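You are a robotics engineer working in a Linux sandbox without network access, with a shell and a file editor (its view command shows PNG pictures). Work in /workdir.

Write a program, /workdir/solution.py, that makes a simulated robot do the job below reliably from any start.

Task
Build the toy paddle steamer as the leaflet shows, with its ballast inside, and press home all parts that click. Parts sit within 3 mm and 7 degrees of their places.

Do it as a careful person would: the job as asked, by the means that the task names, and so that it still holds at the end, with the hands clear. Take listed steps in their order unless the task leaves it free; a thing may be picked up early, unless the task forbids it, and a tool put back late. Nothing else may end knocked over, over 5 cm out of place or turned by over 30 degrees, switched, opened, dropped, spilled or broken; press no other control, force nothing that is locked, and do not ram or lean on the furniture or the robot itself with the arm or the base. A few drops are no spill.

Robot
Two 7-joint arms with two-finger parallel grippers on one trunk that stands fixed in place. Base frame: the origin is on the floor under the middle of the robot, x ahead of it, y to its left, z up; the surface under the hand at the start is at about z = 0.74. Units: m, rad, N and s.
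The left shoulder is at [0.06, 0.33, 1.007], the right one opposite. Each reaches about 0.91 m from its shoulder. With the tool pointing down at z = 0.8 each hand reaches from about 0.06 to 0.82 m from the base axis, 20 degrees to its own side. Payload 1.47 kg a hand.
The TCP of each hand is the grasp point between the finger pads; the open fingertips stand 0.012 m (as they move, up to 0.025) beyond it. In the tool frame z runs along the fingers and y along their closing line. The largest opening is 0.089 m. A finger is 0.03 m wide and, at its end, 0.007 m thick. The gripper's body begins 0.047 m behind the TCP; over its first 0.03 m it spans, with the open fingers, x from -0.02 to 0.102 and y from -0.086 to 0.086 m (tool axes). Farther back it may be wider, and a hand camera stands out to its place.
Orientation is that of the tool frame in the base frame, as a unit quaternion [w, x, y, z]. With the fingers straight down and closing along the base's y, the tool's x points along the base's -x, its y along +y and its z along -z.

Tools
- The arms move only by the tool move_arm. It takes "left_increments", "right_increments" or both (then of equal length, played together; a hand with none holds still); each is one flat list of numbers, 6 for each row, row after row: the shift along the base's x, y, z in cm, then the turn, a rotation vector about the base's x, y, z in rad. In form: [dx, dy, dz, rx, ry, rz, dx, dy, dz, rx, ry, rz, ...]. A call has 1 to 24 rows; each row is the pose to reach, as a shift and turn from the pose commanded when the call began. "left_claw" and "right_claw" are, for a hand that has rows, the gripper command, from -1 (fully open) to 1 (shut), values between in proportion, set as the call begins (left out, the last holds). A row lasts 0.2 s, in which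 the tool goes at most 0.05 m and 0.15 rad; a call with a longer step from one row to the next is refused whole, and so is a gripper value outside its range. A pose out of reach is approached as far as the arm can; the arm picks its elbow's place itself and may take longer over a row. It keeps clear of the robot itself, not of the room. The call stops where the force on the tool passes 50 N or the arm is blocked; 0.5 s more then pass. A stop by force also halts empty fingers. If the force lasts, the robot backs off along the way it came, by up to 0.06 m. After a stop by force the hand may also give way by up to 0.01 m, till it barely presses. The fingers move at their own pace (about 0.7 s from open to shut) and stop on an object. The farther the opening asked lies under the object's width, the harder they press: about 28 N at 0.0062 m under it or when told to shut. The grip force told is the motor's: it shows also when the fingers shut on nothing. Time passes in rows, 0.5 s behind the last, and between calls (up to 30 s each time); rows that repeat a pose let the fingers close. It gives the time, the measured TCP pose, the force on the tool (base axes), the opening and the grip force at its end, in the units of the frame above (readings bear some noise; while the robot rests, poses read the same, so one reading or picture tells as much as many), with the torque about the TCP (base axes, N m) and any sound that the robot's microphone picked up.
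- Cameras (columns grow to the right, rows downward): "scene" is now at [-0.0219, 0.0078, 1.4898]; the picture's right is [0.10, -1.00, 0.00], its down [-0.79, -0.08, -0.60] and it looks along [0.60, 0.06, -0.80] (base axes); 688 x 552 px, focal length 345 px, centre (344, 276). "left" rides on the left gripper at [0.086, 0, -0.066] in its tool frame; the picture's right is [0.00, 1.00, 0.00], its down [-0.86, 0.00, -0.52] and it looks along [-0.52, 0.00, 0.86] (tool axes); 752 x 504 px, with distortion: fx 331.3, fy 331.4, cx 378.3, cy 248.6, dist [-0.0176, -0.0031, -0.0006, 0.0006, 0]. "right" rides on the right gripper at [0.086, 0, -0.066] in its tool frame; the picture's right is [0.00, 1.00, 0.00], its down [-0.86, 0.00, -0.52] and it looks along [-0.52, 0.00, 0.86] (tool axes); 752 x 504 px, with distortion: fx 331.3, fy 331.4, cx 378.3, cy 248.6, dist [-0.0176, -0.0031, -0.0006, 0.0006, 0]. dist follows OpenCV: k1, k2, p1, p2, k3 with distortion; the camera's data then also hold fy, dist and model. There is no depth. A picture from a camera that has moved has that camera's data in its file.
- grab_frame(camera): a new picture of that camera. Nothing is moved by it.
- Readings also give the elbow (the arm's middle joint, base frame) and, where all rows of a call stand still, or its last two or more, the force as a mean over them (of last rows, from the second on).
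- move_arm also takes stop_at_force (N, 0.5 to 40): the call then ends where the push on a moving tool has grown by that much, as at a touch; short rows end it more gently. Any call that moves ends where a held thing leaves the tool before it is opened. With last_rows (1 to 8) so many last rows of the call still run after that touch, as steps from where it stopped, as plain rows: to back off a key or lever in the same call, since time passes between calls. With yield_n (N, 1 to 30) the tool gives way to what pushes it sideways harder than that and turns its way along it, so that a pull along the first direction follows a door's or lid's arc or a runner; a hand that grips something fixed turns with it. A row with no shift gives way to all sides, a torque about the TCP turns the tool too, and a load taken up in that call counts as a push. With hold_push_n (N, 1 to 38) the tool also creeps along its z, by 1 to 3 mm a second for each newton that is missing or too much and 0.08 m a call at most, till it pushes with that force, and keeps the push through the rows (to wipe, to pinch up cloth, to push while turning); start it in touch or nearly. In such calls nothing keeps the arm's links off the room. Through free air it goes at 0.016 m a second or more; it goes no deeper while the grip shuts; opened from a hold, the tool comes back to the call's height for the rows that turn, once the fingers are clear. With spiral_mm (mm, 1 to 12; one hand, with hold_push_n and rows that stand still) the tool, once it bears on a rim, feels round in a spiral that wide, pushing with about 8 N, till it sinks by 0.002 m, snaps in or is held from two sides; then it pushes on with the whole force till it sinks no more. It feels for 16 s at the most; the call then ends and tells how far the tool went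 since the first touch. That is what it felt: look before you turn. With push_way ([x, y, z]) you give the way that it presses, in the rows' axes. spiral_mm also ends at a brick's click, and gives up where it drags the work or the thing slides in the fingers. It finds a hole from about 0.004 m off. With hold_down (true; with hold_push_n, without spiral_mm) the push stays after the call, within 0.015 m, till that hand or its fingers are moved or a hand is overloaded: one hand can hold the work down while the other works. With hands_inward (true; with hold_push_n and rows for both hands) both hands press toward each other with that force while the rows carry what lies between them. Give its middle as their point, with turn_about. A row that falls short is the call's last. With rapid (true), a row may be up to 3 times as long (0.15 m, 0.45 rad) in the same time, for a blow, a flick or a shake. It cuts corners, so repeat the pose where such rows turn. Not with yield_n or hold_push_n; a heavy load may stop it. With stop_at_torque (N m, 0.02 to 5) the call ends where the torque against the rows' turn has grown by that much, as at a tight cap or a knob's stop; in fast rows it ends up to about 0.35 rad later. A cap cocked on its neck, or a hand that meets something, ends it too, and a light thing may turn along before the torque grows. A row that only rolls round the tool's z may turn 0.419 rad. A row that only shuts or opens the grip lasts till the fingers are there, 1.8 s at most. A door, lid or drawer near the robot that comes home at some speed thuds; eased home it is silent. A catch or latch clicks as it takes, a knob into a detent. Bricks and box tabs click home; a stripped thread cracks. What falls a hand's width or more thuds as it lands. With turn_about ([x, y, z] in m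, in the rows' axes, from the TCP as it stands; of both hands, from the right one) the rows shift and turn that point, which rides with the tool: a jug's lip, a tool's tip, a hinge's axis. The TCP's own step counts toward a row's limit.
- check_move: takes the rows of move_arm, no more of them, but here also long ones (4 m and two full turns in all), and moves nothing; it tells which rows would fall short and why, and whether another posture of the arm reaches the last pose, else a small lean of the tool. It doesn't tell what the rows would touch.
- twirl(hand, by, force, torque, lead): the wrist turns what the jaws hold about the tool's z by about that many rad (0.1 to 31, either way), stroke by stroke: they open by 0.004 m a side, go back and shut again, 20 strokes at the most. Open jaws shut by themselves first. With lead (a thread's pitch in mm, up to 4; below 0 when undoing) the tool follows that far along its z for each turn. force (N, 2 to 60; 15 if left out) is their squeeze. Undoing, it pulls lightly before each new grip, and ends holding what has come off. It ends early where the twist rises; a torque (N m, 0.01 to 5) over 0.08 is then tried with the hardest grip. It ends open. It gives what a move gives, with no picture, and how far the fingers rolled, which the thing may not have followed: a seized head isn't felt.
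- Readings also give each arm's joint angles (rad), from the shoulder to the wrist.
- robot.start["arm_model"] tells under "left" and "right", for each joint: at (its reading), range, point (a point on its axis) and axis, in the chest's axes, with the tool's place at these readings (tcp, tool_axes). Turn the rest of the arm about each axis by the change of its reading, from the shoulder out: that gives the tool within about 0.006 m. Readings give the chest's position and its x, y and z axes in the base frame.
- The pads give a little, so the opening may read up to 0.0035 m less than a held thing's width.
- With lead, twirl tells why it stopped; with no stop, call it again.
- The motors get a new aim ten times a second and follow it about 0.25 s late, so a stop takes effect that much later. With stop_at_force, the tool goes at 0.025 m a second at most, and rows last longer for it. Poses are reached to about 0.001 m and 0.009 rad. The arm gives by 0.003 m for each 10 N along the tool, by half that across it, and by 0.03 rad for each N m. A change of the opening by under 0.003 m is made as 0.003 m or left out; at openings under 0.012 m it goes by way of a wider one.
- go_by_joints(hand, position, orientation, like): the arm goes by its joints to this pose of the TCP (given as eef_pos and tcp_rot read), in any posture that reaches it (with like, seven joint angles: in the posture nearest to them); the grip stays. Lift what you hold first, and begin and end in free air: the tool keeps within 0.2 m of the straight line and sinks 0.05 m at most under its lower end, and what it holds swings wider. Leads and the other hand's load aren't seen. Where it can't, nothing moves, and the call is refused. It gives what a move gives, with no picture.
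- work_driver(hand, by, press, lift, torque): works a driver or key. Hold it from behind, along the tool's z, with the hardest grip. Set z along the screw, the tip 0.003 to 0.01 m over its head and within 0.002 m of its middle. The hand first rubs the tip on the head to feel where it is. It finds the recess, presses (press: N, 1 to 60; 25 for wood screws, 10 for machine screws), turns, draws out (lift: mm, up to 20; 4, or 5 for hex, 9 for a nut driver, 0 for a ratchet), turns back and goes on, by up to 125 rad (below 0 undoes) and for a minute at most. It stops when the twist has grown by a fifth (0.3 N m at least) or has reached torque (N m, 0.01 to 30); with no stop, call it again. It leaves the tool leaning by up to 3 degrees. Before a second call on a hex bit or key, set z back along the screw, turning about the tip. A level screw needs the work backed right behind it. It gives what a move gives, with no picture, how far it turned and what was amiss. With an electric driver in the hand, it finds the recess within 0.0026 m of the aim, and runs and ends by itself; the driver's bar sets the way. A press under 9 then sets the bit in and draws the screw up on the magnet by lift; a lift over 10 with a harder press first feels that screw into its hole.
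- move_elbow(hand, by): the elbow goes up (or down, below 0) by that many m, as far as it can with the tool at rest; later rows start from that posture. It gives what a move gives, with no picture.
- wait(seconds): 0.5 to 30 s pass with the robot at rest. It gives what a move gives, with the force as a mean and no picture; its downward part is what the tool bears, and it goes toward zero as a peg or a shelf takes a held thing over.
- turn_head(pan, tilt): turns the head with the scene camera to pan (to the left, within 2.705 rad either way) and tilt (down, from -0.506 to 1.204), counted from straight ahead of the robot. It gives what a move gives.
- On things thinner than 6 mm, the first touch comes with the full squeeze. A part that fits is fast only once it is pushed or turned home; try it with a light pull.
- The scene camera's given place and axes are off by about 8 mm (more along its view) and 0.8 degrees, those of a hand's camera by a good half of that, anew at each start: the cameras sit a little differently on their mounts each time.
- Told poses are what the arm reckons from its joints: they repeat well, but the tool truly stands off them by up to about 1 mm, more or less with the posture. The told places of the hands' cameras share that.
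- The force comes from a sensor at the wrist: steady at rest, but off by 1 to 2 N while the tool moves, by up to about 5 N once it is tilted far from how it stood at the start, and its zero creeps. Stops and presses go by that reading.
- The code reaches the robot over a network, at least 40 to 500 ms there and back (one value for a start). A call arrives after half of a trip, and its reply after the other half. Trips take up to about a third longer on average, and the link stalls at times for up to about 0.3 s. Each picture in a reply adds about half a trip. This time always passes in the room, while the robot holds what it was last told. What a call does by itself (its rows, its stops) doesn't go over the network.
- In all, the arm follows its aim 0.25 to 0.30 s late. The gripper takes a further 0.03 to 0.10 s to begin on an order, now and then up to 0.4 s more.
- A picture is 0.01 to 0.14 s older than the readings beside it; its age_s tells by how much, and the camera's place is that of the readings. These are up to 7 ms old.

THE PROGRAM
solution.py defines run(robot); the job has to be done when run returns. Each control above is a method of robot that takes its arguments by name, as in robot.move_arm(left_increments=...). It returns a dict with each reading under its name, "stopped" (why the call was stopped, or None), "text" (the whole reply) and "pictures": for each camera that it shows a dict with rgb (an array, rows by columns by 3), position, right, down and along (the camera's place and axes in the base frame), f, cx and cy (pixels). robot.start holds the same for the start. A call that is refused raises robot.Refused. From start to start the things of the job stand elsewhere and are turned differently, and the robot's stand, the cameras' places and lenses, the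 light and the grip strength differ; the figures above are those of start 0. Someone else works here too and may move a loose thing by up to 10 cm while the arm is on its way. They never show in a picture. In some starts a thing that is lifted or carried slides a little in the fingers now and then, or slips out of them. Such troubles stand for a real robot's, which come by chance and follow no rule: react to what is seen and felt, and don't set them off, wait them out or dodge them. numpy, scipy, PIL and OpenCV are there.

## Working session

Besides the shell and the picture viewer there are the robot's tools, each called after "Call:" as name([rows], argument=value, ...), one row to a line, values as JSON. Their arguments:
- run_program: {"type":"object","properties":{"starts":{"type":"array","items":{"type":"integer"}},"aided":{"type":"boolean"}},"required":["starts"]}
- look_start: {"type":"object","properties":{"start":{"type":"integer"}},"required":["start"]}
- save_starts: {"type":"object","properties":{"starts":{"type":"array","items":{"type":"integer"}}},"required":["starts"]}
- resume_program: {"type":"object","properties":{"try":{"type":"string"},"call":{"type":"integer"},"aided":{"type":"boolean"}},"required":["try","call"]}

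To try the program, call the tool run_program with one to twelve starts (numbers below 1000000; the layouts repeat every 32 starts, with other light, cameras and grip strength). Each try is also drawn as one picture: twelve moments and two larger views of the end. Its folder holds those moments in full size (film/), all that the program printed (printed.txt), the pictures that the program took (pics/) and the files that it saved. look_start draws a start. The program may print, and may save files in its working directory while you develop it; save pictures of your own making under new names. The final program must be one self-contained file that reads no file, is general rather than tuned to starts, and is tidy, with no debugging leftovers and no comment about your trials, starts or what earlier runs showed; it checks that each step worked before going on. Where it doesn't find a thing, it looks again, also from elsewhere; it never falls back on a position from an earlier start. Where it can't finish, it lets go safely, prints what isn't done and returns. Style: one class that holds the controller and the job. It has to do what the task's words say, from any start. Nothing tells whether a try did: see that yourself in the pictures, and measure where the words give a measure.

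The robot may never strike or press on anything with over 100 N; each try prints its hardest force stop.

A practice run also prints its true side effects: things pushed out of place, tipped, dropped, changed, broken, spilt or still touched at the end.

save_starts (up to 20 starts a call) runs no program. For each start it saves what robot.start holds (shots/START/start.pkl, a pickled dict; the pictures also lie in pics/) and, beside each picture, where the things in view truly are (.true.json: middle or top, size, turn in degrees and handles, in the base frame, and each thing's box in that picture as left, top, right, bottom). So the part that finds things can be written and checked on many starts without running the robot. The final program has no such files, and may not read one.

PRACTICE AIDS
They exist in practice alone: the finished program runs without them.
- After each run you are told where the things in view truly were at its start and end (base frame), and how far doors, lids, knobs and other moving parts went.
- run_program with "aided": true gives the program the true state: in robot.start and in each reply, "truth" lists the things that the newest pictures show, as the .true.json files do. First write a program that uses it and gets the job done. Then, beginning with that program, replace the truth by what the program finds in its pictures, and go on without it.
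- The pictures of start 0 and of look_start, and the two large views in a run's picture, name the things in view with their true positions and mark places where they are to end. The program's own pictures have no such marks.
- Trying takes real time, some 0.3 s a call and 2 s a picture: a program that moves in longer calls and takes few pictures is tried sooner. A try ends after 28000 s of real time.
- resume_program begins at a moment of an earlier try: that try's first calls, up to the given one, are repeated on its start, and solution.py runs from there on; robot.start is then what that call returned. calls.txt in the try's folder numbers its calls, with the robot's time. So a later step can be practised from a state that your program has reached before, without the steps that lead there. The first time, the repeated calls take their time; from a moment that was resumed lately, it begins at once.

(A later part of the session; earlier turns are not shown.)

```bash
cd /workdir && cat src/d_vision.py src/e_finding.py
```

```text
# ---------------------------------------------------------------- cameras

def new_view(picture, errors=np.zeros(10), screens=()):
    """A picture with its camera's pose and optics; screens are things that stand before the lens."""
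    axes = np.array([picture["right"], picture["down"], picture["along"]]).T
    told = frame(1000 * np.array(picture["position"]), Rotation.from_matrix(axes).as_matrix())
    image = cv2.GaussianBlur(picture["rgb"].astype(np.float32), (0, 0), 0.7)
    optics = np.array([picture["f"], picture.get("fy", picture["f"]), picture["cx"], picture["cy"],
                       *picture.get("dist", np.zeros(5))])
    view = Record(told=told, optics=optics, image=image, screens=list(screens))
    correct(view, errors)
    return view


def correct(view, errors):
    """errors: the camera's shift and turn on its mount, then those of its focal length, centre and k1."""
    view.pose = view.told @ nudged(np.eye(4), errors[:6])
    view.focal, view.centre = view.optics[:2] * (1 + errors[6]), view.optics[2:4] + errors[7:9]
    view.lens = view.optics[4:] + np.r_[errors[9], 0, 0, 0, 0]


def project(view, points):
    local = apply(inv(view.pose), points)
    x, y = (local[:, :2] / np.maximum(local[:, 2:], 1)).T
    k1, k2, p1, p2, k3 = view.lens
    square = np.minimum(x * x + y * y, 3)
    gain = 1 + square * (k1 + square * (k2 + square * k3))
    return np.c_[x * gain + 2 * p1 * x * y + p2 * (square + 2 * x * x),
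                 y * gain + p1 * (square + 2 * y * y) + 2 * p2 * x * y] * view.focal + view.centre


def on_level(view, pixels, z):
    """Where the lines of sight through these pixels meet the height z."""
    flat = (np.reshape(pixels, (-1, 1, 2)) - view.centre) / view.focal
    flat = cv2.undistortPoints(flat, np.eye(3), view.lens).reshape(-1, 2)
    rays = np.c_[flat, np.ones(len(flat))] @ view.pose[:3, :3].T
    return view.pose[:3, 3] + rays * (z - view.pose[2, 3]) / np.minimum(rays[:, 2:], -1e-3)


def pick_from(image, pixels, method=cv2.INTER_LINEAR):
    return cv2.remap(image, pixels.astype(np.float32), None, method, borderMode=cv2.BORDER_REPLICATE)


def in_sight(view, points, others):
    """Which points are in the picture and not behind one of the others."""
    pixels, eye = project(view, points), view.pose[:3, 3]
    seen = (pixels > 4).all(1) & (pixels < np.array(view.image.shape[1::-1]) - 5).all(1)
    seen &= (points - eye) @ view.pose[:3, 2] > 25
    for other in [*others, *view.screens]:
        back = inv(other.pose)
        if seen.any():
            seen[seen] = ~hidden(other.shape, apply(back, eye), apply(back, points[seen]))
    return seen


def visible_edges(view, thing, others=()):
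    points, normals, outline, clear = contour(thing.shape, apply(inv(thing.pose), view.pose[:3, 3]))
    seen = in_sight(view, apply(thing.pose, clear), [other for other in others if other is not thing])
    return apply(thing.pose, points[seen]), normals[seen] @ thing.pose[:3, :3].T, outline[seen]


def edge_pixels(view, points, normals):
    """The edges' pixels, their directions in the picture and the pixels to a millimetre."""
    pixels = project(view, points)
    step = 10 * (project(view, points + 0.1 * normals) - pixels)
    return pixels, unit(step), norm(step, axis=1)


# ---------------------------------------------------------------- fitting shapes to pictures

def match(view, thing, others, reach):
    """Looks across each of the thing's edges, reach pixels each way, for an edge in the picture."""
    points, normals, outline = visible_edges(view, thing, others)
    if len(points) < 4:
        return None
    pixels, ways, scale = edge_pixels(view, points, normals)
    reach = round(2 * reach) / 2
    steps = np.arange(-reach - 1.5, reach + 1.6, 0.5)
    line, side = pixels[:, None] + steps[:, None] * ways[:, None], ways[:, None, ::-1] * (1, -1)
    left, middle, right = (pick_from(view.image, line + k * side, cv2.INTER_CUBIC) for k in (-1, 0, 1))
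    profile = (left + middle + right) / 3
    across = norm(profile[:, 4:] - profile[:, :-4], axis=2) / 2
    strength = np.maximum(across - 0.35 * norm(left - right, axis=2)[:, 2:-2], 0)[:, 1:-1]
    peaks = (across[:, 1:-1] >= across[:, 2:]) & (across[:, 1:-1] > across[:, :-2])
    row, expected, window = np.arange(len(points)), np.zeros(len(points)), reach
    if reach > 3:
        # First the shift of all edges together that suits best, then each edge near that.
        shifts = np.mgrid[-int(reach):reach + 0.1, -int(reach):reach + 0.1].reshape(2, -1)
        shifts = shifts[:, norm(shifts, axis=0) <= reach]
        support = np.minimum(strength, 12)[row[:, None], np.round(2 * (ways @ shifts + reach)).astype(int)].sum(0)
        expected = ways @ shifts[:, (support * (1 - 0.2 * (norm(shifts, axis=0) / reach) ** 2)).argmax()]
        window = max(3, 0.4 * reach)
    merit = peaks * np.sqrt(strength) * np.exp(-((steps[3:-3] - expected[:, None]) / window) ** 2)
    best = merit.argmax(1)
    before, peak, after = (across[row, best + k] for k in range(3))
    found = merit[row, best] > 0
    miss = found * (steps[best + 3] + 0.25 * (before - after) / np.minimum(before - 2 * peak + after, -1e-6))
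    weight = found * np.clip((strength[row, best] - 2) / 7, 0, 1)
    trust = weight / (1 + (4 * (miss - expected) / window) ** 2) / (0.12 + 0.02 * scale ** 2) / np.sqrt(len(points))
    return Record(view=view, thing=thing, points=apply(inv(thing.pose), points), outline=outline, ways=ways,
                  normals=normals @ view.pose[:3, :3] * scale[:, None], pixels=pixels + miss[:, None] * ways,
                  miss=miss, weight=weight, trust=trust)


def freedom(members, origin, spread):
    """Things that may move as one about origin; spread: how far, along and round its axes.
    With no origin, the members are views that share their camera's errors."""
    return Record(members=members, poses=[member.pose for member in members], origin=origin,
                  spread=np.array(spread, float), step=np.zeros(len(spread)))


def slopes(m, points, unknown):
    """How a match's errors change with the unknown's step."""
    normals = m.normals @ m.view.pose[:3, :3].T
    origin = m.view.pose if unknown.origin is None else unknown.origin
    rows = np.c_[normals @ origin[:3, :3], np.cross(points - origin[:3, 3], normals) @ origin[:3, :3]]
    if unknown.origin is None:
        out = m.pixels - m.view.centre
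        zoom = (out * m.ways).sum(1)
        return np.c_[-rows, zoom, m.ways, zoom * ((out / m.view.focal) ** 2).sum(1)]
    return rows


def solve(matches, unknowns):
    """One least-squares step for all the unknowns."""
    ends = np.cumsum([len(unknown.step) for unknown in unknowns])
    stiffness = np.concatenate([unknown.spread ** -2 for unknown in unknowns])
    normal, pull = np.diag(stiffness), -stiffness * np.concatenate([unknown.step for unknown in unknowns])
    for m in matches:
        points = apply(m.thing.pose, m.points)
        error = ((project(m.view, points) - m.pixels) * m.ways).sum(1)
        rows = np.zeros((len(points), len(pull)))
        for end, unknown in zip(ends, unknowns):
            if any(member is m.thing or member is m.view for member in unknown.members):
                rows[:, end - len(unknown.step):end] = slopes(m, points, unknown)
        # Blur swells or shrinks an outline as a whole, which must not be taken for distance.
        swell, give = rows.T @ (m.trust * m.outline), m.trust @ m.outline + 16
        normal += rows.T @ (rows * m.trust[:, None]) - np.outer(swell, swell) / give
        pull -= rows.T @ (m.trust * error) - swell * ((m.trust * m.outline) @ error) / give
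    for unknown, step in zip(unknowns, np.split(np.linalg.solve(normal, pull), ends[:-1])):
        unknown.step = unknown.step + step
        for member, pose in zip(unknown.members, unknown.poses):
            if unknown.origin is None:
                correct(member, unknown.step)
            else:
                member.pose = unknown.origin @ nudged(np.eye(4), unknown.step) @ inv(unknown.origin) @ pose


def fit(views, groups, others, reaches=(6, 4, 2.5, 1.5, 1.5), mounts=()):
    """Moves the groups till their edges lie on those in the views. Gives the last matches."""
    matches = []
    for reach in reaches:
        matches = [match(view, thing, others, reach) for view in views for group in groups for thing in group.members]
        matches = [m for m in matches if m]
        solve(matches, [*groups, *mounts])
    return matches


def agreement(matches, least=12):
    """The share of the edges in sight that the pictures bear out."""
    count = sum(len(m.miss) for m in matches)
    return sum((m.weight * (abs(m.miss) < 1)).sum() for m in matches) / max(count, least)


# ---------------------------------------------------------------- finding things

WOOD = np.array([190, 135, 72])
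# Ranges of hue (degrees), saturation and value, once the picture is balanced on the table's wood.
TINTS = {
    "wood": ((24, 39), (0.42, 0.8), (0.4, 1.1)),
    "red": ((-12, 14), (0.48, 1), (0.25, 2)),
    "orange": ((12, 33), (0.75, 1), (0.45, 2)),
    "brown": ((13, 27), (0.52, 1), (0.17, 0.6)),
    "yellow": ((38, 60), (0.72, 1), (0.35, 2)),
    "cream": ((39, 64), (0.24, 0.6), (0.68, 2)),
    "green": ((62, 135), (0.4, 1), (0.06, 2)),
    "teal": ((140, 190), (0.33, 1), (0.25, 2)),
    "blue": ((195, 235), (0.2, 1), (0.25, 2)),
    "pale": ((-60, 300), (0, 0.38), (0.35, 2)),
    "black": ((-60, 300), (0, 1), (0, 0.24)),
}
CELL = 2.0
CORNER = np.array([260.0, -700.0])
GRID = np.mgrid[0:370, 0:700].transpose(1, 2, 0) * CELL + CORNER


def height_map(things):
    """The height of the highest thing over each square millimetre of the table."""
    heights = np.full((2 * GRID.shape[0], 2 * GRID.shape[1]), TABLE, np.float32)
    solids = [apply(thing.pose, corners) for thing in things for corners in thing.shape.solids]
    for corners in sorted(solids, key=lambda corners: corners[:, 2].max()):
        outline = cv2.convexHull((16 * (corners[:, :2] - CORNER)[:, ::-1]).astype(np.int32))
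        cv2.fillConvexPoly(heights, outline, corners[:, 2].max(), shift=4)
    return heights


def disc(radius):
    return cv2.getStructuringElement(cv2.MORPH_ELLIPSE, (2 * radius + 1,) * 2)


def room_left(table, things):
    """For each cell of the grid, how far it is from these things and from the table's edges."""
    free = table & (height_map(things)[::2, ::2] <= TABLE)
    return CELL * cv2.distanceTransform(np.pad(free, 1).astype(np.uint8), cv2.DIST_L2, 5)[1:-1, 1:-1]


def hsv(image):
    colours = cv2.cvtColor((image / 255).astype(np.float32), cv2.COLOR_RGB2HSV)
    colours[..., 0] = (colours[..., 0] + 60) % 360 - 60
    return colours


def tinted(view, tint):
    """The pixels of this colour, as ones."""
    def within(colours, ranges):
        return cv2.inRange(colours, *np.array(ranges, float).T) > 0

    if not hasattr(view, "colours"):
        wood = view.image[within(hsv(view.image), TINTS["wood"])]
        view.colours = hsv(view.image * (WOOD / np.median(wood, 0) if len(wood) > 5000 else 1))
    return within(view.colours, TINTS[tint]).astype(np.float32)


def silhouette(view, things):
    mask = np.zeros(view.image.shape[:2], np.uint8)
    for thing in things:
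        for corners in thing.shape.solids:
            corners = apply(thing.pose, corners)
            if apply(inv(view.pose), corners)[:, 2].min() > 5:
                cv2.fillConvexPoly(mask, cv2.convexHull((16 * project(view, corners)).astype(np.int32)), 1, shift=4)
    return mask


def colour_map(views, tint, levels, known=()):
    """For each cell of the grid, the share of the views that show the colour at these heights over it."""
    votes, voters = np.zeros((2, *GRID.shape[:2]), np.float32)
    for view in views:
        free = 1.0 - (cv2.dilate(silhouette(view, view.screens), disc(10))
                      | cv2.dilate(silhouette(view, known), disc(3))).astype(np.float32)
        free[[0, -1]], free[:, [0, -1]] = 0, 0
        for level in levels:
            points = np.insert(GRID[2::5, 2::5], 2, level, axis=2)
            pixels = project(view, points.reshape(-1, 3)).reshape(*points.shape[:2], 2)
            pixels, depth = (cv2.resize(coarse, votes.shape[::-1])
                             for coarse in (pixels, (points - view.pose[:3, 3]) @ view.pose[:3, 2]))
            weight = pick_from(free, pixels) * (depth > 40) * (300 / np.maximum(depth, 150)) ** 2
            votes += weight * pick_from(tinted(view, tint), pixels)
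            voters += weight
    return votes / (voters + 0.05)


def patches(shares, length, width, count):
    """The middles of the patches of about this size that stand out best."""
    inner = max(3, int(np.sqrt(length * width) / CELL) | 1)
    contrast = cv2.blur(shares, (inner, inner)) - cv2.blur(shares, (3 * inner, 3 * inner))
    for _ in range(count):
        if contrast.max() > 0.04:
            peak = place = GRID.reshape(-1, 2)[contrast.argmax()]
            for _ in range(4):
                near = norm(GRID - place, axis=2) < 0.62 * max(length, width)
                place = np.average(GRID[near], 0, shares[near] + 1e-6)
            contrast[near | (norm(GRID - peak, axis=2) < inner * CELL)] = 0
            yield place


def edge_field(view, tint, blur):
    """How crisply, and which way, edges run near this colour: as the cosine and sine of twice their angle."""
    gx, gy = (cv2.Sobel(view.image, -1, *order, scale=1 / 8) for order in ((1, 0), (0, 1)))
    xx, yy, xy = (gx * gx).sum(2), (gy * gy).sum(2), (gx * gy).sum(2)
    ridge = np.maximum(np.sqrt(xx + yy) - cv2.GaussianBlur(np.sqrt(xx + yy), (0, 0), 2), 0)
    strength = np.minimum(5 * cv2.blur(tinted(view, tint), (9, 9)), 1) * ridge / (ridge + 2)
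    return cv2.GaussianBlur(np.dstack([xx - yy, 2 * xy]) * (strength / (xx + yy + 1))[..., None], (0, 0), blur)


def rough_poses(kind, rest, place, views, known):
    """The likeliest few poses of a part that rests near this place."""
    def shifted_pixels(view, points):
        return project(view, (points + shifts[:, None]).reshape(-1, 3)).reshape(len(shifts), -1, 2)

    tint, spacing = KINDS[kind].tint, max(0.06 * SHAPES[kind].extent, 1.3)
    shifts = np.mgrid[-8:9, -8:9, 0:1].reshape(3, -1).T * spacing
    yaws = np.arange(0, 2 * PI / folds(kind, rest) - 0.01, PI / 18) if folds(kind, rest) < ROUND else [0]
    poses = [shift(*place) @ spin(EZ, yaw) @ rest for yaw in yaws]
    skin = part_points(kind)[::len(part_points(kind)) // 60 + 1]
    edges, colours = np.zeros((2, len(poses), len(shifts)))
    for view in views:
        field = edge_field(view, tint, 0.8 * spacing * view.focal[0] / norm(view.pose[:3, 3] - poses[0][:3, 3]))
        mask = tinted(view, tint)
        for i, pose in enumerate(poses):
            points, normals, _ = visible_edges(view, new_thing(kind, pose), known)
            if len(points) > 4:
                stride = len(points) // 100 + 1
                u, v = edge_pixels(view, points[::stride], normals[::stride])[1].T
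                found = pick_from(field, shifted_pixels(view, points[::stride]))
                edges[i] += stride * (found * np.c_[u * u - v * v, 2 * u * v]).sum((1, 2))
                colours[i] += pick_from(mask, shifted_pixels(view, apply(pose, skin))).mean(1)
    scores = edges * (0.2 + colours)
    best = scores.max(1)
    peaks = [i for i in np.argsort(-best) if best[i] >= max(best[i - 1], best[(i + 1) % len(best)])]
    return [shift(*shifts[scores[i].argmax()]) @ poses[i] for i in peaks[:4] if best[i] > 0.5 * best.max()]


def nearest_views(views, point, count):
    """The views that show the point best."""
    def poorness(view):
        local = apply(inv(view.pose), point)
        return norm(local) * (1 + (local[0] ** 2 + local[1] ** 2) / local[2] ** 2)

    return sorted((view for view in views if in_sight(view, point[None], ())[0]), key=poorness)[:count]


def colour_share(thing, views, known=()):
    """How much of the thing's silhouette has its colour."""
    masks = [silhouette(view, [thing]) > silhouette(view, [*view.screens, *known]) for view in views]
    return (sum(tinted(view, KINDS[thing.kind].tint)[mask].sum() for view, mask in zip(views, masks))
            / max(sum(mask.sum() for mask in masks), 30))


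def on_table(thing, slack=10.0, rise=0.03):
    """Sets the thing down on the table, and frees it to slide and turn there."""
    thing.pose = settled(thing.kind, thing.pose)
    return freedom([thing], frame(middle_of(thing)), (slack, slack, rise, 0.001, 0.001, 0.3))


def hole_evidence(barrel, views):
    """How much more the pictures show the dark hole at the barrel's foot than at its top."""
    darkness = []
    for z, up in ((0, -1), (22, 1)):
        centre, total, weights = apply(barrel.pose, z * EZ), 0.0, 0.05
        for view in views:
            way = view.pose[:3, 3] - centre
            facing = up * barrel.pose[:3, 2] @ unit(way)
            if facing > 0.3 and in_sight(view, centre[None], ())[0]:
                inner, outer = (pick_from(view.image, project(view, apply(barrel.pose, circle(12) * size + z * EZ))[None])
                                for size in (1.5, 6))
                weight = (300 * facing / norm(way)) ** 2
                total, weights = total + weight * (0.72 - inner.mean() / outer.mean()), weights + weight
        darkness.append(total / weights)
    return darkness[0] - darkness[1]


def locate(kind, rest, place, views, known):
    """The ways that a part fits near this place, each with a score of how well it does."""
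    found = []
    views = nearest_views(views, np.r_[place, TABLE + 10], 3)
    for pose in rough_poses(kind, rest, place, views[:2], known) if views else []:
        thing = new_thing(kind, pose)
        wide = max(0.1 * thing.shape.extent, 4)
        matches = fit(views, [on_table(thing, rise=0.3 * wide)], known, (wide, wide, (wide + 4) / 2, 4, 3, 2, 1.5))
        thing.score = agreement(matches, 0.25 * len(thing.shape.core))
        thing.score *= min(1, 0.3 + 2 * colour_share(thing, views, known))
        thing.pose = settled(kind, thing.pose)
        found.append(thing)
    return distinct(found)


def sightings(kind, rest, views, table, known, count):
    """The places on the table that have the colour of this kind of part."""
    span = np.ptp(apply(rest, SHAPES[kind].corners), axis=0)
    shares = colour_map(views, KINDS[kind].tint, TABLE + span[2] * np.array([0.35, 0.6, 0.85]), known)
    return patches(shares * (room_left(table, known) > 8), *span[:2], count)


def find(kind, views, table, known, count, least=0.5):
    """Up to count parts of this kind on the table, other than the known ones."""
    found = []
    for rest in KINDS[kind].rests:
        for place in sightings(kind, resting(kind, rest), views, table, known, 10):
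            found = distinct(found + locate(kind, resting(kind, rest), place, views, known))
            if sum(thing.score > 0.72 for thing in found) >= count:
                return found[:count]
    return [thing for thing in found[:count] if thing.score > least]


def distinct(things):
    """The best scoring things, one for each place."""
    chosen = []
    for thing in sorted(things, key=lambda thing: -thing.score):
        if all(norm(middle_of(thing) - middle_of(other)) > 16 for other in chosen):
            chosen.append(thing)
    return chosen


def find_table(views):
    """The cells of the grid that lie on the table, and the leaflet, at whose foot the wood ends."""
    wood = colour_map(views, "wood", [TABLE])
    _, labels, sizes, _ = cv2.connectedComponentsWithStats(cv2.erode((wood > 0.6).astype(np.uint8), disc(2)))
    outline = cv2.convexHull(np.argwhere(labels == 1 + sizes[1:, 4].argmax())[:, ::-1].astype(np.int32))
    table = cv2.fillConvexPoly(np.zeros(wood.shape, np.uint8), outline, 1) > 0
    local = np.mgrid[-170:171:2, -560:561:2].transpose(1, 2, 0)
    best, pose = -np.inf, None
    for yaw in rad(np.arange(-24, 25, 1.5)):
        turned = shift(800, 0, TABLE) @ spin(EZ, yaw)
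        cells = (local @ turned[:2, :2].T + turned[:2, 3] - CORNER) / CELL
        strips = cv2.blur(pick_from(wood, cells[..., ::-1]), (210, 6))
        drop = strips[:-6] - strips[6:]
        i, j = np.unravel_index(drop.argmax(), drop.shape)
        if drop[i, j] > best:
            best, pose = drop[i, j], turned @ shift(*local[i + 3, j])
    return table, new_thing("leaflet", pose)
```

```bash
cd /workdir && cat src/f_arm.py src/g_plans.py dev/log.py dev/lib.py dev/m.py
```

```text
# ---------------------------------------------------------------- the arms

SIDES = {"left": 1, "right": -1}
UPPER_ARM, FOREARM, LONGEST_SPAN = 297.7, 351.2, 642.0


def shoulder(hand):
    return np.array([60, 330 * SIDES[hand], 1007.0])


def angle_about(axis, start, end):
    return np.arctan2((axis * np.cross(start, end)).sum(-1), (start * end).sum(-1))


def corner_angle(side, other, opposite):
    return np.arccos(np.clip((side ** 2 + other ** 2 - opposite ** 2) / (2 * side * other), -1, 1))


def posture(hand, pose):
    """How the arm reaches the pose, or each of many, with its elbow straight above the line from shoulder to wrist."""
    along = pose[..., :3, 2]
    flange = forearm = pose[..., :3, 3] - 247 * along - shoulder(hand)
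    for _ in range(5):
        crank = unit(forearm - along * (forearm * along).sum(-1, keepdims=True))
        wrist = flange - 76 * crank
        span, outward_way = norm(wrist, axis=-1), unit(wrist * (1, 1, 0))
        rise = np.arcsin(wrist[..., 2] / span)
        slope = rise - corner_angle(FOREARM, span, UPPER_ARM) - 0.2225
        forearm = outward_way * np.cos(slope)[..., None] + EZ * np.sin(slope)[..., None]
    lean, mirror = PI / 2 - rise - corner_angle(UPPER_ARM, span, FOREARM) - 0.1773, -SIDES[hand]
    joints = [mirror * heading(wrist), lean, 0 * lean, PI / 2 - slope - lean,
              mirror * angle_about(forearm, np.cross(EZ, outward_way), np.cross(crank, along)),
              np.arccos((forearm * along).sum(-1)), mirror * angle_about(along, crank, pose[..., :3, 0])]
    return Record(joints=np.array(joints), span=span, wrist=wrist + shoulder(hand), forearm=forearm)


def strain(arm):
    """How awkward a posture is; infinite where it is out of reach or too near a joint's limit."""
    roll, bend, twist = abs(arm.joints[4:])
    cost = np.maximum(0, arm.span - 600) / 40 + 3 * np.maximum(0, 0.45 - bend)
    cost += 0.1 * twist + 1.5 * np.maximum(0, twist - 1.4) ** 2
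    return np.where((arm.span > 190) & (arm.span < LONGEST_SPAN) & (twist < 2.5) & (roll < 2.4) & (bend > 0.2), cost, np.inf)


def tool_pose(place, bearing, lean=0.0, roll=0.0):
    """Fingers down and camera toward the bearing; then leaned that way, and rolled about the fingers."""
    return shift(*place) @ spin(EZ, bearing) @ spin(EY, -lean) @ spin(EZ, roll) @ spin(EX, PI)


def viewing_pose(hand, point, distance, lean, roll):
    """The tool's pose for its camera to look at the point, leaning away from the shoulder."""
    pose = tool_pose((0, 0, 0), heading(point - shoulder(hand)), lean, roll)
    return shift(*(point - apply(pose, CAMERA_PLACE + distance * CAMERA_WAY))) @ pose


def route(hand, start, end):
    """Poses from start to end, turning the way round that the last joint's range allows."""
    swing = np.cross(start[:3, 2], end[:3, 2])
    swing = unit(swing) * np.arctan2(norm(swing), start[:3, 2] @ end[:3, 2])
    twist = angle_about(end[:3, 2], nudged(start, np.r_[0, 0, 0, swing])[:3, 0], end[:3, 0])
    wanted = SIDES[hand] * (posture(hand, start).joints[6] - posture(hand, end).joints[6])
    twist = wanted + wrap(twist - wanted)
    step = np.r_[end[:3, 3] - start[:3, 3], swing]
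    count = int(max(norm(step[:3]) / 20, np.hypot(norm(swing), twist) / 0.065)) + 1
    return [nudged(start, step * share) @ spin(EZ, twist * share) for share in np.arange(count + 1) / count]


# ---------------------------------------------------------------- keeping clear of things

@cache
def finger_points(opening, deeper=0.0):
    points, sparse = surface(finger_pieces(opening), 4), surface(finger_pieces(opening), 8)
    return np.r_[points[points[:, 2] > 8], sparse[sparse[:, 2] <= 8]] + deeper * EZ


BODY_POINTS = surface(body_pieces(), 20)
BALL = 62 * unit(np.random.default_rng(0).normal(size=(100, 3)))
LEEWAY = 40


def terrain(things, table=None):
    """The things' heights, each widened a little, some more and generously. Beside the table may be a wall."""
    heights = height_map(things)
    if table is not None:
        sides = GRID[table][:, 1]
        y = np.arange(heights.shape[1]) + CORNER[1]
        heights[:, (y < sides.min() - LEEWAY) | (y > sides.max() + LEEWAY)] = 2 * TABLE
    return Record(fine=cv2.dilate(heights, disc(1)), middling=cv2.dilate(heights, disc(5)),
                  coarse=cv2.dilate(heights, disc(9)))


def under(heights, points, cell=1):
    """The map's values under the points, which come in rows."""
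    return pick_from(heights, (points[..., 1::-1] - CORNER[::-1].astype(np.float32)) / cell, cv2.INTER_NEAREST)


def headroom(heights, points):
    return (points[..., 2] - under(heights, points)).min(1) if len(points) else np.zeros(0)


def placed(poses, points):
    """A row of the points for each of the poses."""
    points = np.c_[points, np.ones(len(points))].astype(np.float32)
    return (np.reshape(poses, (-1, 4, 4))[:, :3].astype(np.float32) @ points.T).transpose(0, 2, 1)


def links(hand, poses):
    """Points round the wrist and the forearm, for each of the poses."""
    arm = posture(hand, poses)
    return np.concatenate([(arm.wrist - back * arm.forearm)[:, None] + BALL for back in (0, 80, 160)], 1)


def crowding(poses, width, gap, ground):
    """The cost of coming straight down to each pose with the fingers a gap wider than width on each side."""
    opening = round(width + 2 * gap)
    fingers = placed(poses, finger_points(opening, round(tip_depth(width) - tip_depth(opening), 1)))
    room = headroom(ground.coarse, placed(poses, BODY_POINTS))
    cost = 0.6 * (headroom(ground.middling, fingers) < 0.4) + np.maximum(0, 20 - room) / 20
    return np.where((headroom(ground.fine, fingers) > 0.4) & (room > 4), cost, np.inf)


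def awkwardness(hand, poses, width, gap, ground):
    """The cost of taking or leaving a part at each of these poses of the tool."""
    cost = strain(posture(hand, poses)) + 0.6 * (1 + poses[:, 2, 2])
    cost[posture(hand, shift(z=60) @ poses).span > LONGEST_SPAN + 3] = np.inf
    within = np.flatnonzero(cost < np.inf)
    for some in np.array_split(within, len(within) // 100 + 1):
        cost[some] += crowding(poses[some], width, gap, ground)
        cost[some[headroom(ground.coarse, links(hand, poses[some])) < 4]] = np.inf
    return cost


# ---------------------------------------------------------------- grips and plans

TIP_CLEARANCE, TAKING_GAP, LEAVING_GAP = 1.2, 7.0, 2.5
STOP_COST = 1.5


def best_tips(face, tool, span, limits):
    """Where the fingertips, span apart outside, cover the face best and keep over the limits; and how well."""
    across, closing, along = tool[:3, :3].T
    aside, depth = np.mgrid[-20:20.1:1, -6:16.1:0.25].reshape(2, -1, 1)
    tips = face.mean(0) + aside * across + depth * along
    inside = np.minimum(15.5 - abs(face @ across - (tips @ across)[:, None]), (tips @ along)[:, None] - face @ along)
    hold = np.clip(inside / 4 - 0.2, 0, 1).mean(1) + 0.02 * np.minimum(inside, 8).mean(1) - 0.003 * abs(aside[:, 0])
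    for up, level in limits:
        hold[tips @ up - 15.5 * abs(across @ up) - span / 2 * abs(closing @ up) < level + TIP_CLEARANCE] = 0
    return tips[hold.argmax()], hold.max()


@cache
def alone(kind, rest):
    """A part by itself, resting or as if seated, and its terrain."""
    pose = shift(600, 0, TABLE + 200) if rest == SEATED else shift(600) @ resting(kind, rest)
    return pose, terrain([new_thing(kind, pose)])


@cache
def grips(kind, start, end):
    """The ways to hold a part from one rest to another or to its seat, each with the tool's pose in the part's frame."""
    ways, ups = [], [tipped(rest)[2, :3] for rest in (start, end) if rest != SEATED]
    rolls = (0, 10, -10, 16, -16) if start == end == LYING and KINDS[kind].folds == ROUND else (0,)
    for pair, roll, angle in product(KINDS[kind].pairs, rolls, range(-180, 180, 10)):
        limits = [(up, (SHAPES[kind].corners @ up).min()) for up in ups]
        if end == SEATED or start == end == UPRIGHT:
            limits.append((EZ, pair.floor + pair.sunk * (end == SEATED)))
        tool = spin(EZ, rad(roll)) @ spin(pair.axis, rad(angle)) @ frame(rotation=np.c_[np.cross(EZ, pair.axis), pair.axis, -EZ])
        if any(tool[:3, 2] @ up > -0.1 or abs(up @ pair.axis) > 0.2 for up, _ in limits):
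            continue
        gap, leaving_gap = (5, 5) if roll else (min(TAKING_GAP, (FULL_OPENING - pair.width) / 2), LEAVING_GAP)
        tips, hold = best_tips(pair.points, tool, pair.width + 2 * gap + 14, limits)
        cost = pair.penalty + 4 * (1.15 - hold) + 20 * max(0, 0.25 - hold)
        for turn in (0, PI) if hold > 0.12 else ():
            grip = shift(*(tips - tool[:3, 2] * tip_depth(pair.width))) @ tool @ spin(EZ, turn)
            if all(crowding(pose @ grip, pair.width, room, ground)[0] < np.inf
                   for (pose, ground), room in ((alone(kind, start), gap), (alone(kind, end), leaving_gap))):
                ways.append(Record(tool=grip, width=pair.width, gap=gap, leaving_gap=leaving_gap, cost=cost))
    return ways


def station(rest, poses, cost=0.0):
    """Poses that a part may be brought to, with what it costs to go on from each."""
    return Record(rest=rest, poses=np.array(poses), cost=np.zeros(len(poses)) + cost)


def carries(kind, source, targets, ground):
    """Each way to take a part on to one of the targets, with its whole cost from each of the source's poses."""
    for target in targets:
        poses, onward = target.poses[target.cost < np.inf], target.cost[target.cost < np.inf]
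        for grip in grips(kind, source.rest, target.rest) if len(poses) else ():
            for hand in SIDES:
                taking = grip.cost + awkwardness(hand, source.poses @ grip.tool, grip.width, grip.gap, ground)
                if taking.min() < np.inf:
                    leaving = onward + awkwardness(hand, poses @ grip.tool, grip.width, grip.leaving_gap, ground)
                    yield Record(hand=hand, grip=grip, goal=poses[leaving.argmin()], rest=target.rest,
                                 costs=taking + leaving.min())


def easiest_carry(part, targets, ground):
    source = station(rest_of(part), likenesses(part.kind, part.pose))
    way = min(carries(part.kind, source, targets, ground), key=lambda way: way.costs.min(), default=None)
    if way is None or way.costs.min() == np.inf:
        return None
    way.part, way.cost = part, way.costs.min()
    way.likeness = inv(part.pose) @ source.poses[way.costs.argmin()]
    return way


def turned_at(spots, kind, rest):
    """The part's poses at these spots, ROUND turns at each."""
    turns = np.array([spin(EZ, 2 * PI * k / ROUND) @ resting(kind, rest) for k in range(ROUND)])
    return np.array([shift(*spot) @ turns for spot in spots]).reshape(-1, 4, 4)


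def free_places(kind, rest, room):
    """Some spots where the part can be set down, and for each turn there a cost for the want of room."""
    spots = np.mgrid[380:740:45, -440:441:45, 0:1].reshape(3, -1).T
    clearance = np.array([under(room, placed(turned_at([spot], kind, rest), part_points(kind)), CELL).min(1) for spot in spots])
    chosen = []
    for i in np.argsort(norm(spots - (520, 0, 0), axis=1) / 20 - np.minimum(clearance.max(1), 45)):
        if len(chosen) < 12 and all(norm(spots[i] - spots[j]) > 60 for j in chosen):
            chosen.append(i)
    clearance = clearance[chosen].ravel()
    return spots[chosen], np.where(clearance > 10, np.maximum(0, 40 - clearance) / 40, np.inf)


def remoteness(hull_poses):
    """How far the boat's farther end is from the nearer shoulder."""
    ends = placed(hull_poses, np.array([(-140, 0, 0), (76, 0, 0)]))
    return np.min([norm((ends - shoulder(hand))[..., :2], axis=2) for hand in SIDES], 0).max(1)


def berths(hull, room):
    """Free places for the boat where both its ends are in easier reach."""
    place = station(UPRIGHT, turned_at(np.mgrid[440:700:20, -160:161:20, 0:1].reshape(3, -1).T, "hull", UPRIGHT))
    clearance = under(room, placed(place.poses, part_points("hull")[::3]), CELL).min(1)
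    reach = remoteness(place.poses)
    place.cost = np.maximum(0, reach - 630) / 30 + np.maximum(0, 30 - clearance) / 20
    place.cost += norm(place.poses - hull.pose, axis=(1, 2)) / 200 + (1 - place.poses[:, :3, 0] @ hull.pose[:3, 0]) / 4
    place.cost[(clearance < 10) | (reach > remoteness(hull.pose) - 30)] = np.inf
    return place


def stops(kind, rest, room, targets, ground):
    """The stations where a part may be set down to rest this way, on its way to the targets."""
    spots, cost = free_places(kind, rest, room)
    place = station(rest, turned_at(spots, kind, rest))
    onward = np.min([cost + np.inf] + [way.costs for way in carries(kind, place, targets, ground)], 0)
    alike = onward.reshape(len(spots), folds(kind, place.poses[0]), -1)
    place.cost = STOP_COST + cost + np.broadcast_to(alike.min(1, keepdims=True), alike.shape).ravel()
    leaning = station(LEANING, turned_at(spots, kind, LEANING), place.cost + 0.5)
    return [place] + [leaning] * (rest == UPRIGHT and kind in SQUAT)


def plan_carry(part, seats, ground, room):
    """The first carry of the easiest way to a seat, which may lead by stops on the table for a new grip."""
    kind, targets = part.kind, [station(SEATED, seats)]
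    rests = [rest for rest in KINDS[kind].rests if rest != OVERTURNED and not in_holder(kind, tipped(rest))]
    least = min(grip.cost for grip in grips(kind, UPRIGHT, SEATED))
    way = easiest_carry(part, targets, ground)
    for count in range(1, 4):
        if way and way.cost < (count + 1) * (least + STOP_COST):
            break
        targets = targets[:1] + [place for rest in rests for place in stops(kind, rest, room, targets, ground)]
        way = easiest_carry(part, targets, ground)
    return way


# ---- development harness
import pickle, time, traceback
np.set_printoptions(suppress=True, linewidth=220, precision=1)
LOG = open("log.txt", "w", buffering=1); T0 = time.time()
def log(*a): print(*a, file=LOG)
_print = print
def print(*a, file=None): _print(*a, file=LOG); file or _print(*a)
DEG = np.array([1, 1, 1, 57.3, 57.3, 57.3])
def draw(v, things, f=2):
    im = cv2.resize(np.clip(v.image, 0, 255).astype(np.uint8)[:, :, ::-1], None, fx=f, fy=f, interpolation=cv2.INTER_CUBIC)
    for t in things:
        if len(t.shape.core) == 0: continue
        X, _, _ = visible_edges(Record(**{**vars(v), "screens": [s for s in v.screens if s is not t]}), t, things)
        for u in (project(v, X) + .5) * f - .5 if len(X) else []:
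            cv2.circle(im, (int(u[0] * 16), int(u[1] * 16)), 12, (255, 0, 0) if t.kind in ("cabin", "deck", "mast", "ballast", "wheel", "lamp") else (255, 255, 255), -1, cv2.LINE_AA, 4)
    return im[::-1, ::-1]
PENDING = []
def flush(S, tag):
    for v in PENDING:
        things = S.things(v.held) + v.screens[1:]
        name = f"v{v.call:04d}_{tag.replace(' ', '_')}"
        cv2.imwrite(name + ".jpg", draw(v, things), [cv2.IMWRITE_JPEG_QUALITY, 85])
        pic = dict(v.picture); pic["rgb"] = cv2.imencode(".png", pic["rgb"])[1]
        pickle.dump(dict(picture=pic, errors=S.errors[v.hand], tool=v.tool, opening=v.opening, hand=v.hand, things=[(t.kind, t.pose) for t in things], boat=list(S.boat), held=v.in_tool), open(name + ".pkl", "wb"))
    PENDING.clear()
def save_state(S):
    pickle.dump({k: v for k, v in vars(S).items() if k not in ("robot", "reply")}, open(f"state{S.robot.n:04d}.pkl", "wb"))
class Spy:
    def __init__(s, robot): s.r, s.n, s.start, s.Refused, s.S = robot, 0, robot.start, robot.Refused, None
    def __getattr__(s, name):
        def call(**a):
            s.n += 1
            try: r = getattr(s.r, name)(**a)
            except Exception as e: log(f"      [{s.n}] {name} REFUSED {str(e)[:300]}"); raise
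            if name == "grab_frame": s.picture = r["pictures"][a["camera"]]; s.truth = r.get("truth")
            why = r.get("stopped") or ("now the measured" in r["text"] and r["text"].strip().split("\n")[-1])
            if "as much as was asked" in str(why): why = None
            if why or r.get("heard"): log(f"      [{s.n}] {name}", str(why or "")[:230], r.get("heard") or "")
            if "spiral_mm" in a: log(f"      [{s.n}] spiral:", r["text"].strip().split("\n")[-1][:300])
            return r
        return call
def wrap_method(name, before=None, after=None, tag=None):
    f = getattr(Shipwright, name)
    def g(S, *a, **k):
        m = before(S, *a, **k) if before else None
        try: r = f(S, *a, **k)
        except Exception:
            if tag: flush(S, "ERR_" + name)
            raise
        if after: after(S, m, r, *a, **k)
        if tag: flush(S, tag(S, *a, **k))
        return r
    setattr(Shipwright, name, g)
def seen(S, m, v, hand):
    v.picture, v.opening, v.call, v.held, v.in_tool = S.robot.picture, S.opening[hand], S.robot.n, S.held and S.held.part, S.held and (S.held.part.kind, S.held.in_tool, S.held.grip.width); PENDING.append(v)
wrap_method("look", after=seen)
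def stock(S, *a):
    log("  things", " ".join(f"{t.kind}:{getattr(t, 'score', 0):.2f}" for t in S.loose), "missing", S.missing(), "hull", S.boat["hull"].pose[:2, 3], round(np.degrees(heading(S.boat["hull"].pose[:3, 0]))), "reach", remoteness(S.boat["hull"].pose))
wrap_method("take_stock", after=lambda S, *a: (log("errors", *[e * (1, 1, 1, 1e3, 1e3, 1e3, 1e3, 1, 1, 1e3) for e in S.errors.values()]), stock(S)), tag=lambda S: "survey")
wrap_method("recover", after=stock, tag=lambda S: "recover")
wrap_method("advance", before=lambda S, c: save_state(S))
def tilt(P): return round(float(np.degrees(np.arccos(np.clip(-P[2, 2], -1, 1)))))
def joints(S, h): return np.array(S.reply[h + "_joint angles"])[2:]
def pre_pick(S, w):
    log(f"== [{S.robot.n}] {w.part.kind} -> {w.step.name if w.rest == SEATED else w.rest} {w.hand} cost {w.cost:.1f} w{w.grip.width} tilt {tilt(w.part.pose @ w.likeness @ w.grip.tool)}/{tilt(w.goal @ w.grip.tool)} at {middle_of(w.part)[:2].round()} clock {S.reply['clock']} real {time.time() - T0:.0f}")
    return w.part.pose
wrap_method("pick", pre_pick, lambda S, P, r, w: log("  picked", offset(w.part.pose, P)[[0, 1, 5]] * (1, 1, 57), f"score {getattr(w.part, 'score', 0):.2f} open {S.opening[w.hand] - w.grip.width:.1f}", joints(S, w.hand)), lambda S, w: "pick_" + w.part.kind)
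def held_log(S, P, r, views):
    F = S.held.fits; b = max(F[1:], key=lambda e: e[0]) if len(F) > 1 else F[0]
    log("  held", offset(S.held.in_tool, P) * DEG, f"{F[0][0]:.2f} other {b[0]:.2f}", offset(b[1], P)[[0, 2, 4]] * (1, 1, 57))
wrap_method("fit_held", lambda S, v: S.held.in_tool, held_log)
wrap_method("fit_boat", lambda S, v, c: S.boat["hull"].pose, lambda S, P, r, v, c: log("  boat", offset(S.boat["hull"].pose, P) * DEG, r and round(r, 2)))
def sighted(S, m, r, step, b): S.target = r
wrap_method("sight", after=sighted, tag=lambda S, step, b: "sight_" + step.name)
wrap_method("set_down", after=lambda S, *a: setattr(S, "target", None), before=lambda S, *a: setattr(S, "target", None), tag=lambda S, *a: "down")
def slid(S, m, r, hand, target, *a, **k):
    if "stop_at_force" in k and S.held:
        ref = S.target if getattr(S, "target", None) is not None else target
        log(f"  [{S.robot.n}] F{k['stop_at_force']} {'free' if r else 'stop'}", offset(S.tool[hand], ref) * DEG, "f", np.array(S.reply[hand + "_force"]), f"open {S.opening[hand] - S.held.grip.width:.1f}", joints(S, hand) if k["stop_at_force"] < 5 else "")
wrap_method("slide", after=slid)
wrap_method("check", after=lambda S, m, r, step, v: log("  seated", r[0] * DEG, f"{r[1]:.2f}", "CLICK" if S.clicked else "no click"), tag=lambda S, step, v: "seated_" + step.name)
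def run(robot):
    S = Shipwright(Spy(robot))
    try: S.build()
    except Exception: log(traceback.format_exc())
    flush(S, "last"); log("end", S.robot.n, S.reply["clock"], round(time.time() - T0), "done", len(S.boat))
import glob,pickle,json,sys,os,time
for f in sorted(glob.glob('/workdir/src/[a-h]_*.py')): exec(compile(open(f).read(),f,'exec'))
NAMES={'toy hull':'hull','ballast block':'ballast','paddle wheel':'wheel','funnel band':'band','toy mast':'mast','life ring':'ring','main deck':'deck','long cabin':'cabin','sun deck':'sun deck','wheelhouse':'wheelhouse','wheelhouse roof':'roof','toy funnel':'funnel','toy barrel':'barrel'}
def q2m(q): return Rotation.from_quat([q[1],q[2],q[3],q[0]]).as_matrix()
def truth_things(T):
    out=[]
    for t in T:
        k=NAMES.get(t['name'])
        if not k: continue
        c=np.array(t['centre'])*1000; S=SHAPES[k]; R=spin(EZ,rad(t['yaw']))
        if k=='funnel': R=R@spin(EY,PI/2)
        if k=='barrel': R=R@spin(EZ,PI)@spin(EY,PI/2)
        P=shift(*c)@R@shift(*-S.middle)
        if k!='mast': P[2,3]+=740-apply(P,S.corners)[:,2].min()
        out.append(Record(kind=k,shape=S,pose=P))
    return out
def start_truth(s):
    T={}
    for c in ['scene','left','right']:
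        for t in json.load(open(f'/workdir/shots/{s}/pics/000_{c}.true.json'))['things']: T[(t['name'],tuple(t['centre']))]=t
    return truth_things(T.values())
def draw(v,things,f=2,col=(255,255,255),others=None):
    im=cv2.resize(np.clip(v.image,0,255).astype(np.uint8)[:,:,::-1],None,fx=f,fy=f,interpolation=cv2.INTER_CUBIC)
    for t in things:
        X,_,_=visible_edges(v,t,things if others is None else others)
        if len(X):
            for u in (project(v,X)+.5)*f-.5: cv2.circle(im,(int(u[0]*16),int(u[1]*16)),10,col if t.kind not in('cabin','deck','mast','ballast') else (255,0,0),-1,cv2.LINE_AA,4)
    return im
np.set_printoptions(suppress=True,linewidth=220,precision=2)
def load_dump(f,errors=None):
    d=pickle.load(open(f,'rb'))
    if d['picture']['rgb'].ndim<3: d['picture']['rgb']=cv2.imdecode(d['picture']['rgb'],1)
    v=new_view(d['picture'],d['errors'] if errors is None else errors[d['hand']],[Record(shape=finger_shape(round(d['opening'])),pose=d['tool'])])
    v.hand,v.tool,v.name=d['hand'],d['tool'],os.path.basename(f)[:-4]; v.things=[new_thing(k,p) for k,p in d['things']]; v.held=d.get('held')
    return v
def show(e): return (e*(1,1,1,1e3,1e3,1e3,1e3,1,1,1e3)).round(1)
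import sys,cv2,numpy as np,os
# m.py cols scale x0,y0,x1,y1 files -> /tmp/m.png
cols,sc,box=int(sys.argv[1]),float(sys.argv[2]),[int(x) for x in sys.argv[3].split(',')]
ims=[]
for f in sys.argv[4:]:
    im=cv2.imread(f)[box[1]:box[3],box[0]:box[2]]
    im=cv2.resize(im,None,fx=sc,fy=sc,interpolation=cv2.INTER_CUBIC if sc>=1 else cv2.INTER_AREA)
    cv2.putText(im,os.path.basename(f)[:-4],(4,14),0,0.5,(0,255,255),1); ims.append(im)
while len(ims)%cols: ims.append(ims[0]*0)
cv2.imwrite('/tmp/m.png',np.vstack([np.hstack(ims[i:i+cols]) for i in range(0,len(ims),cols)]))
```

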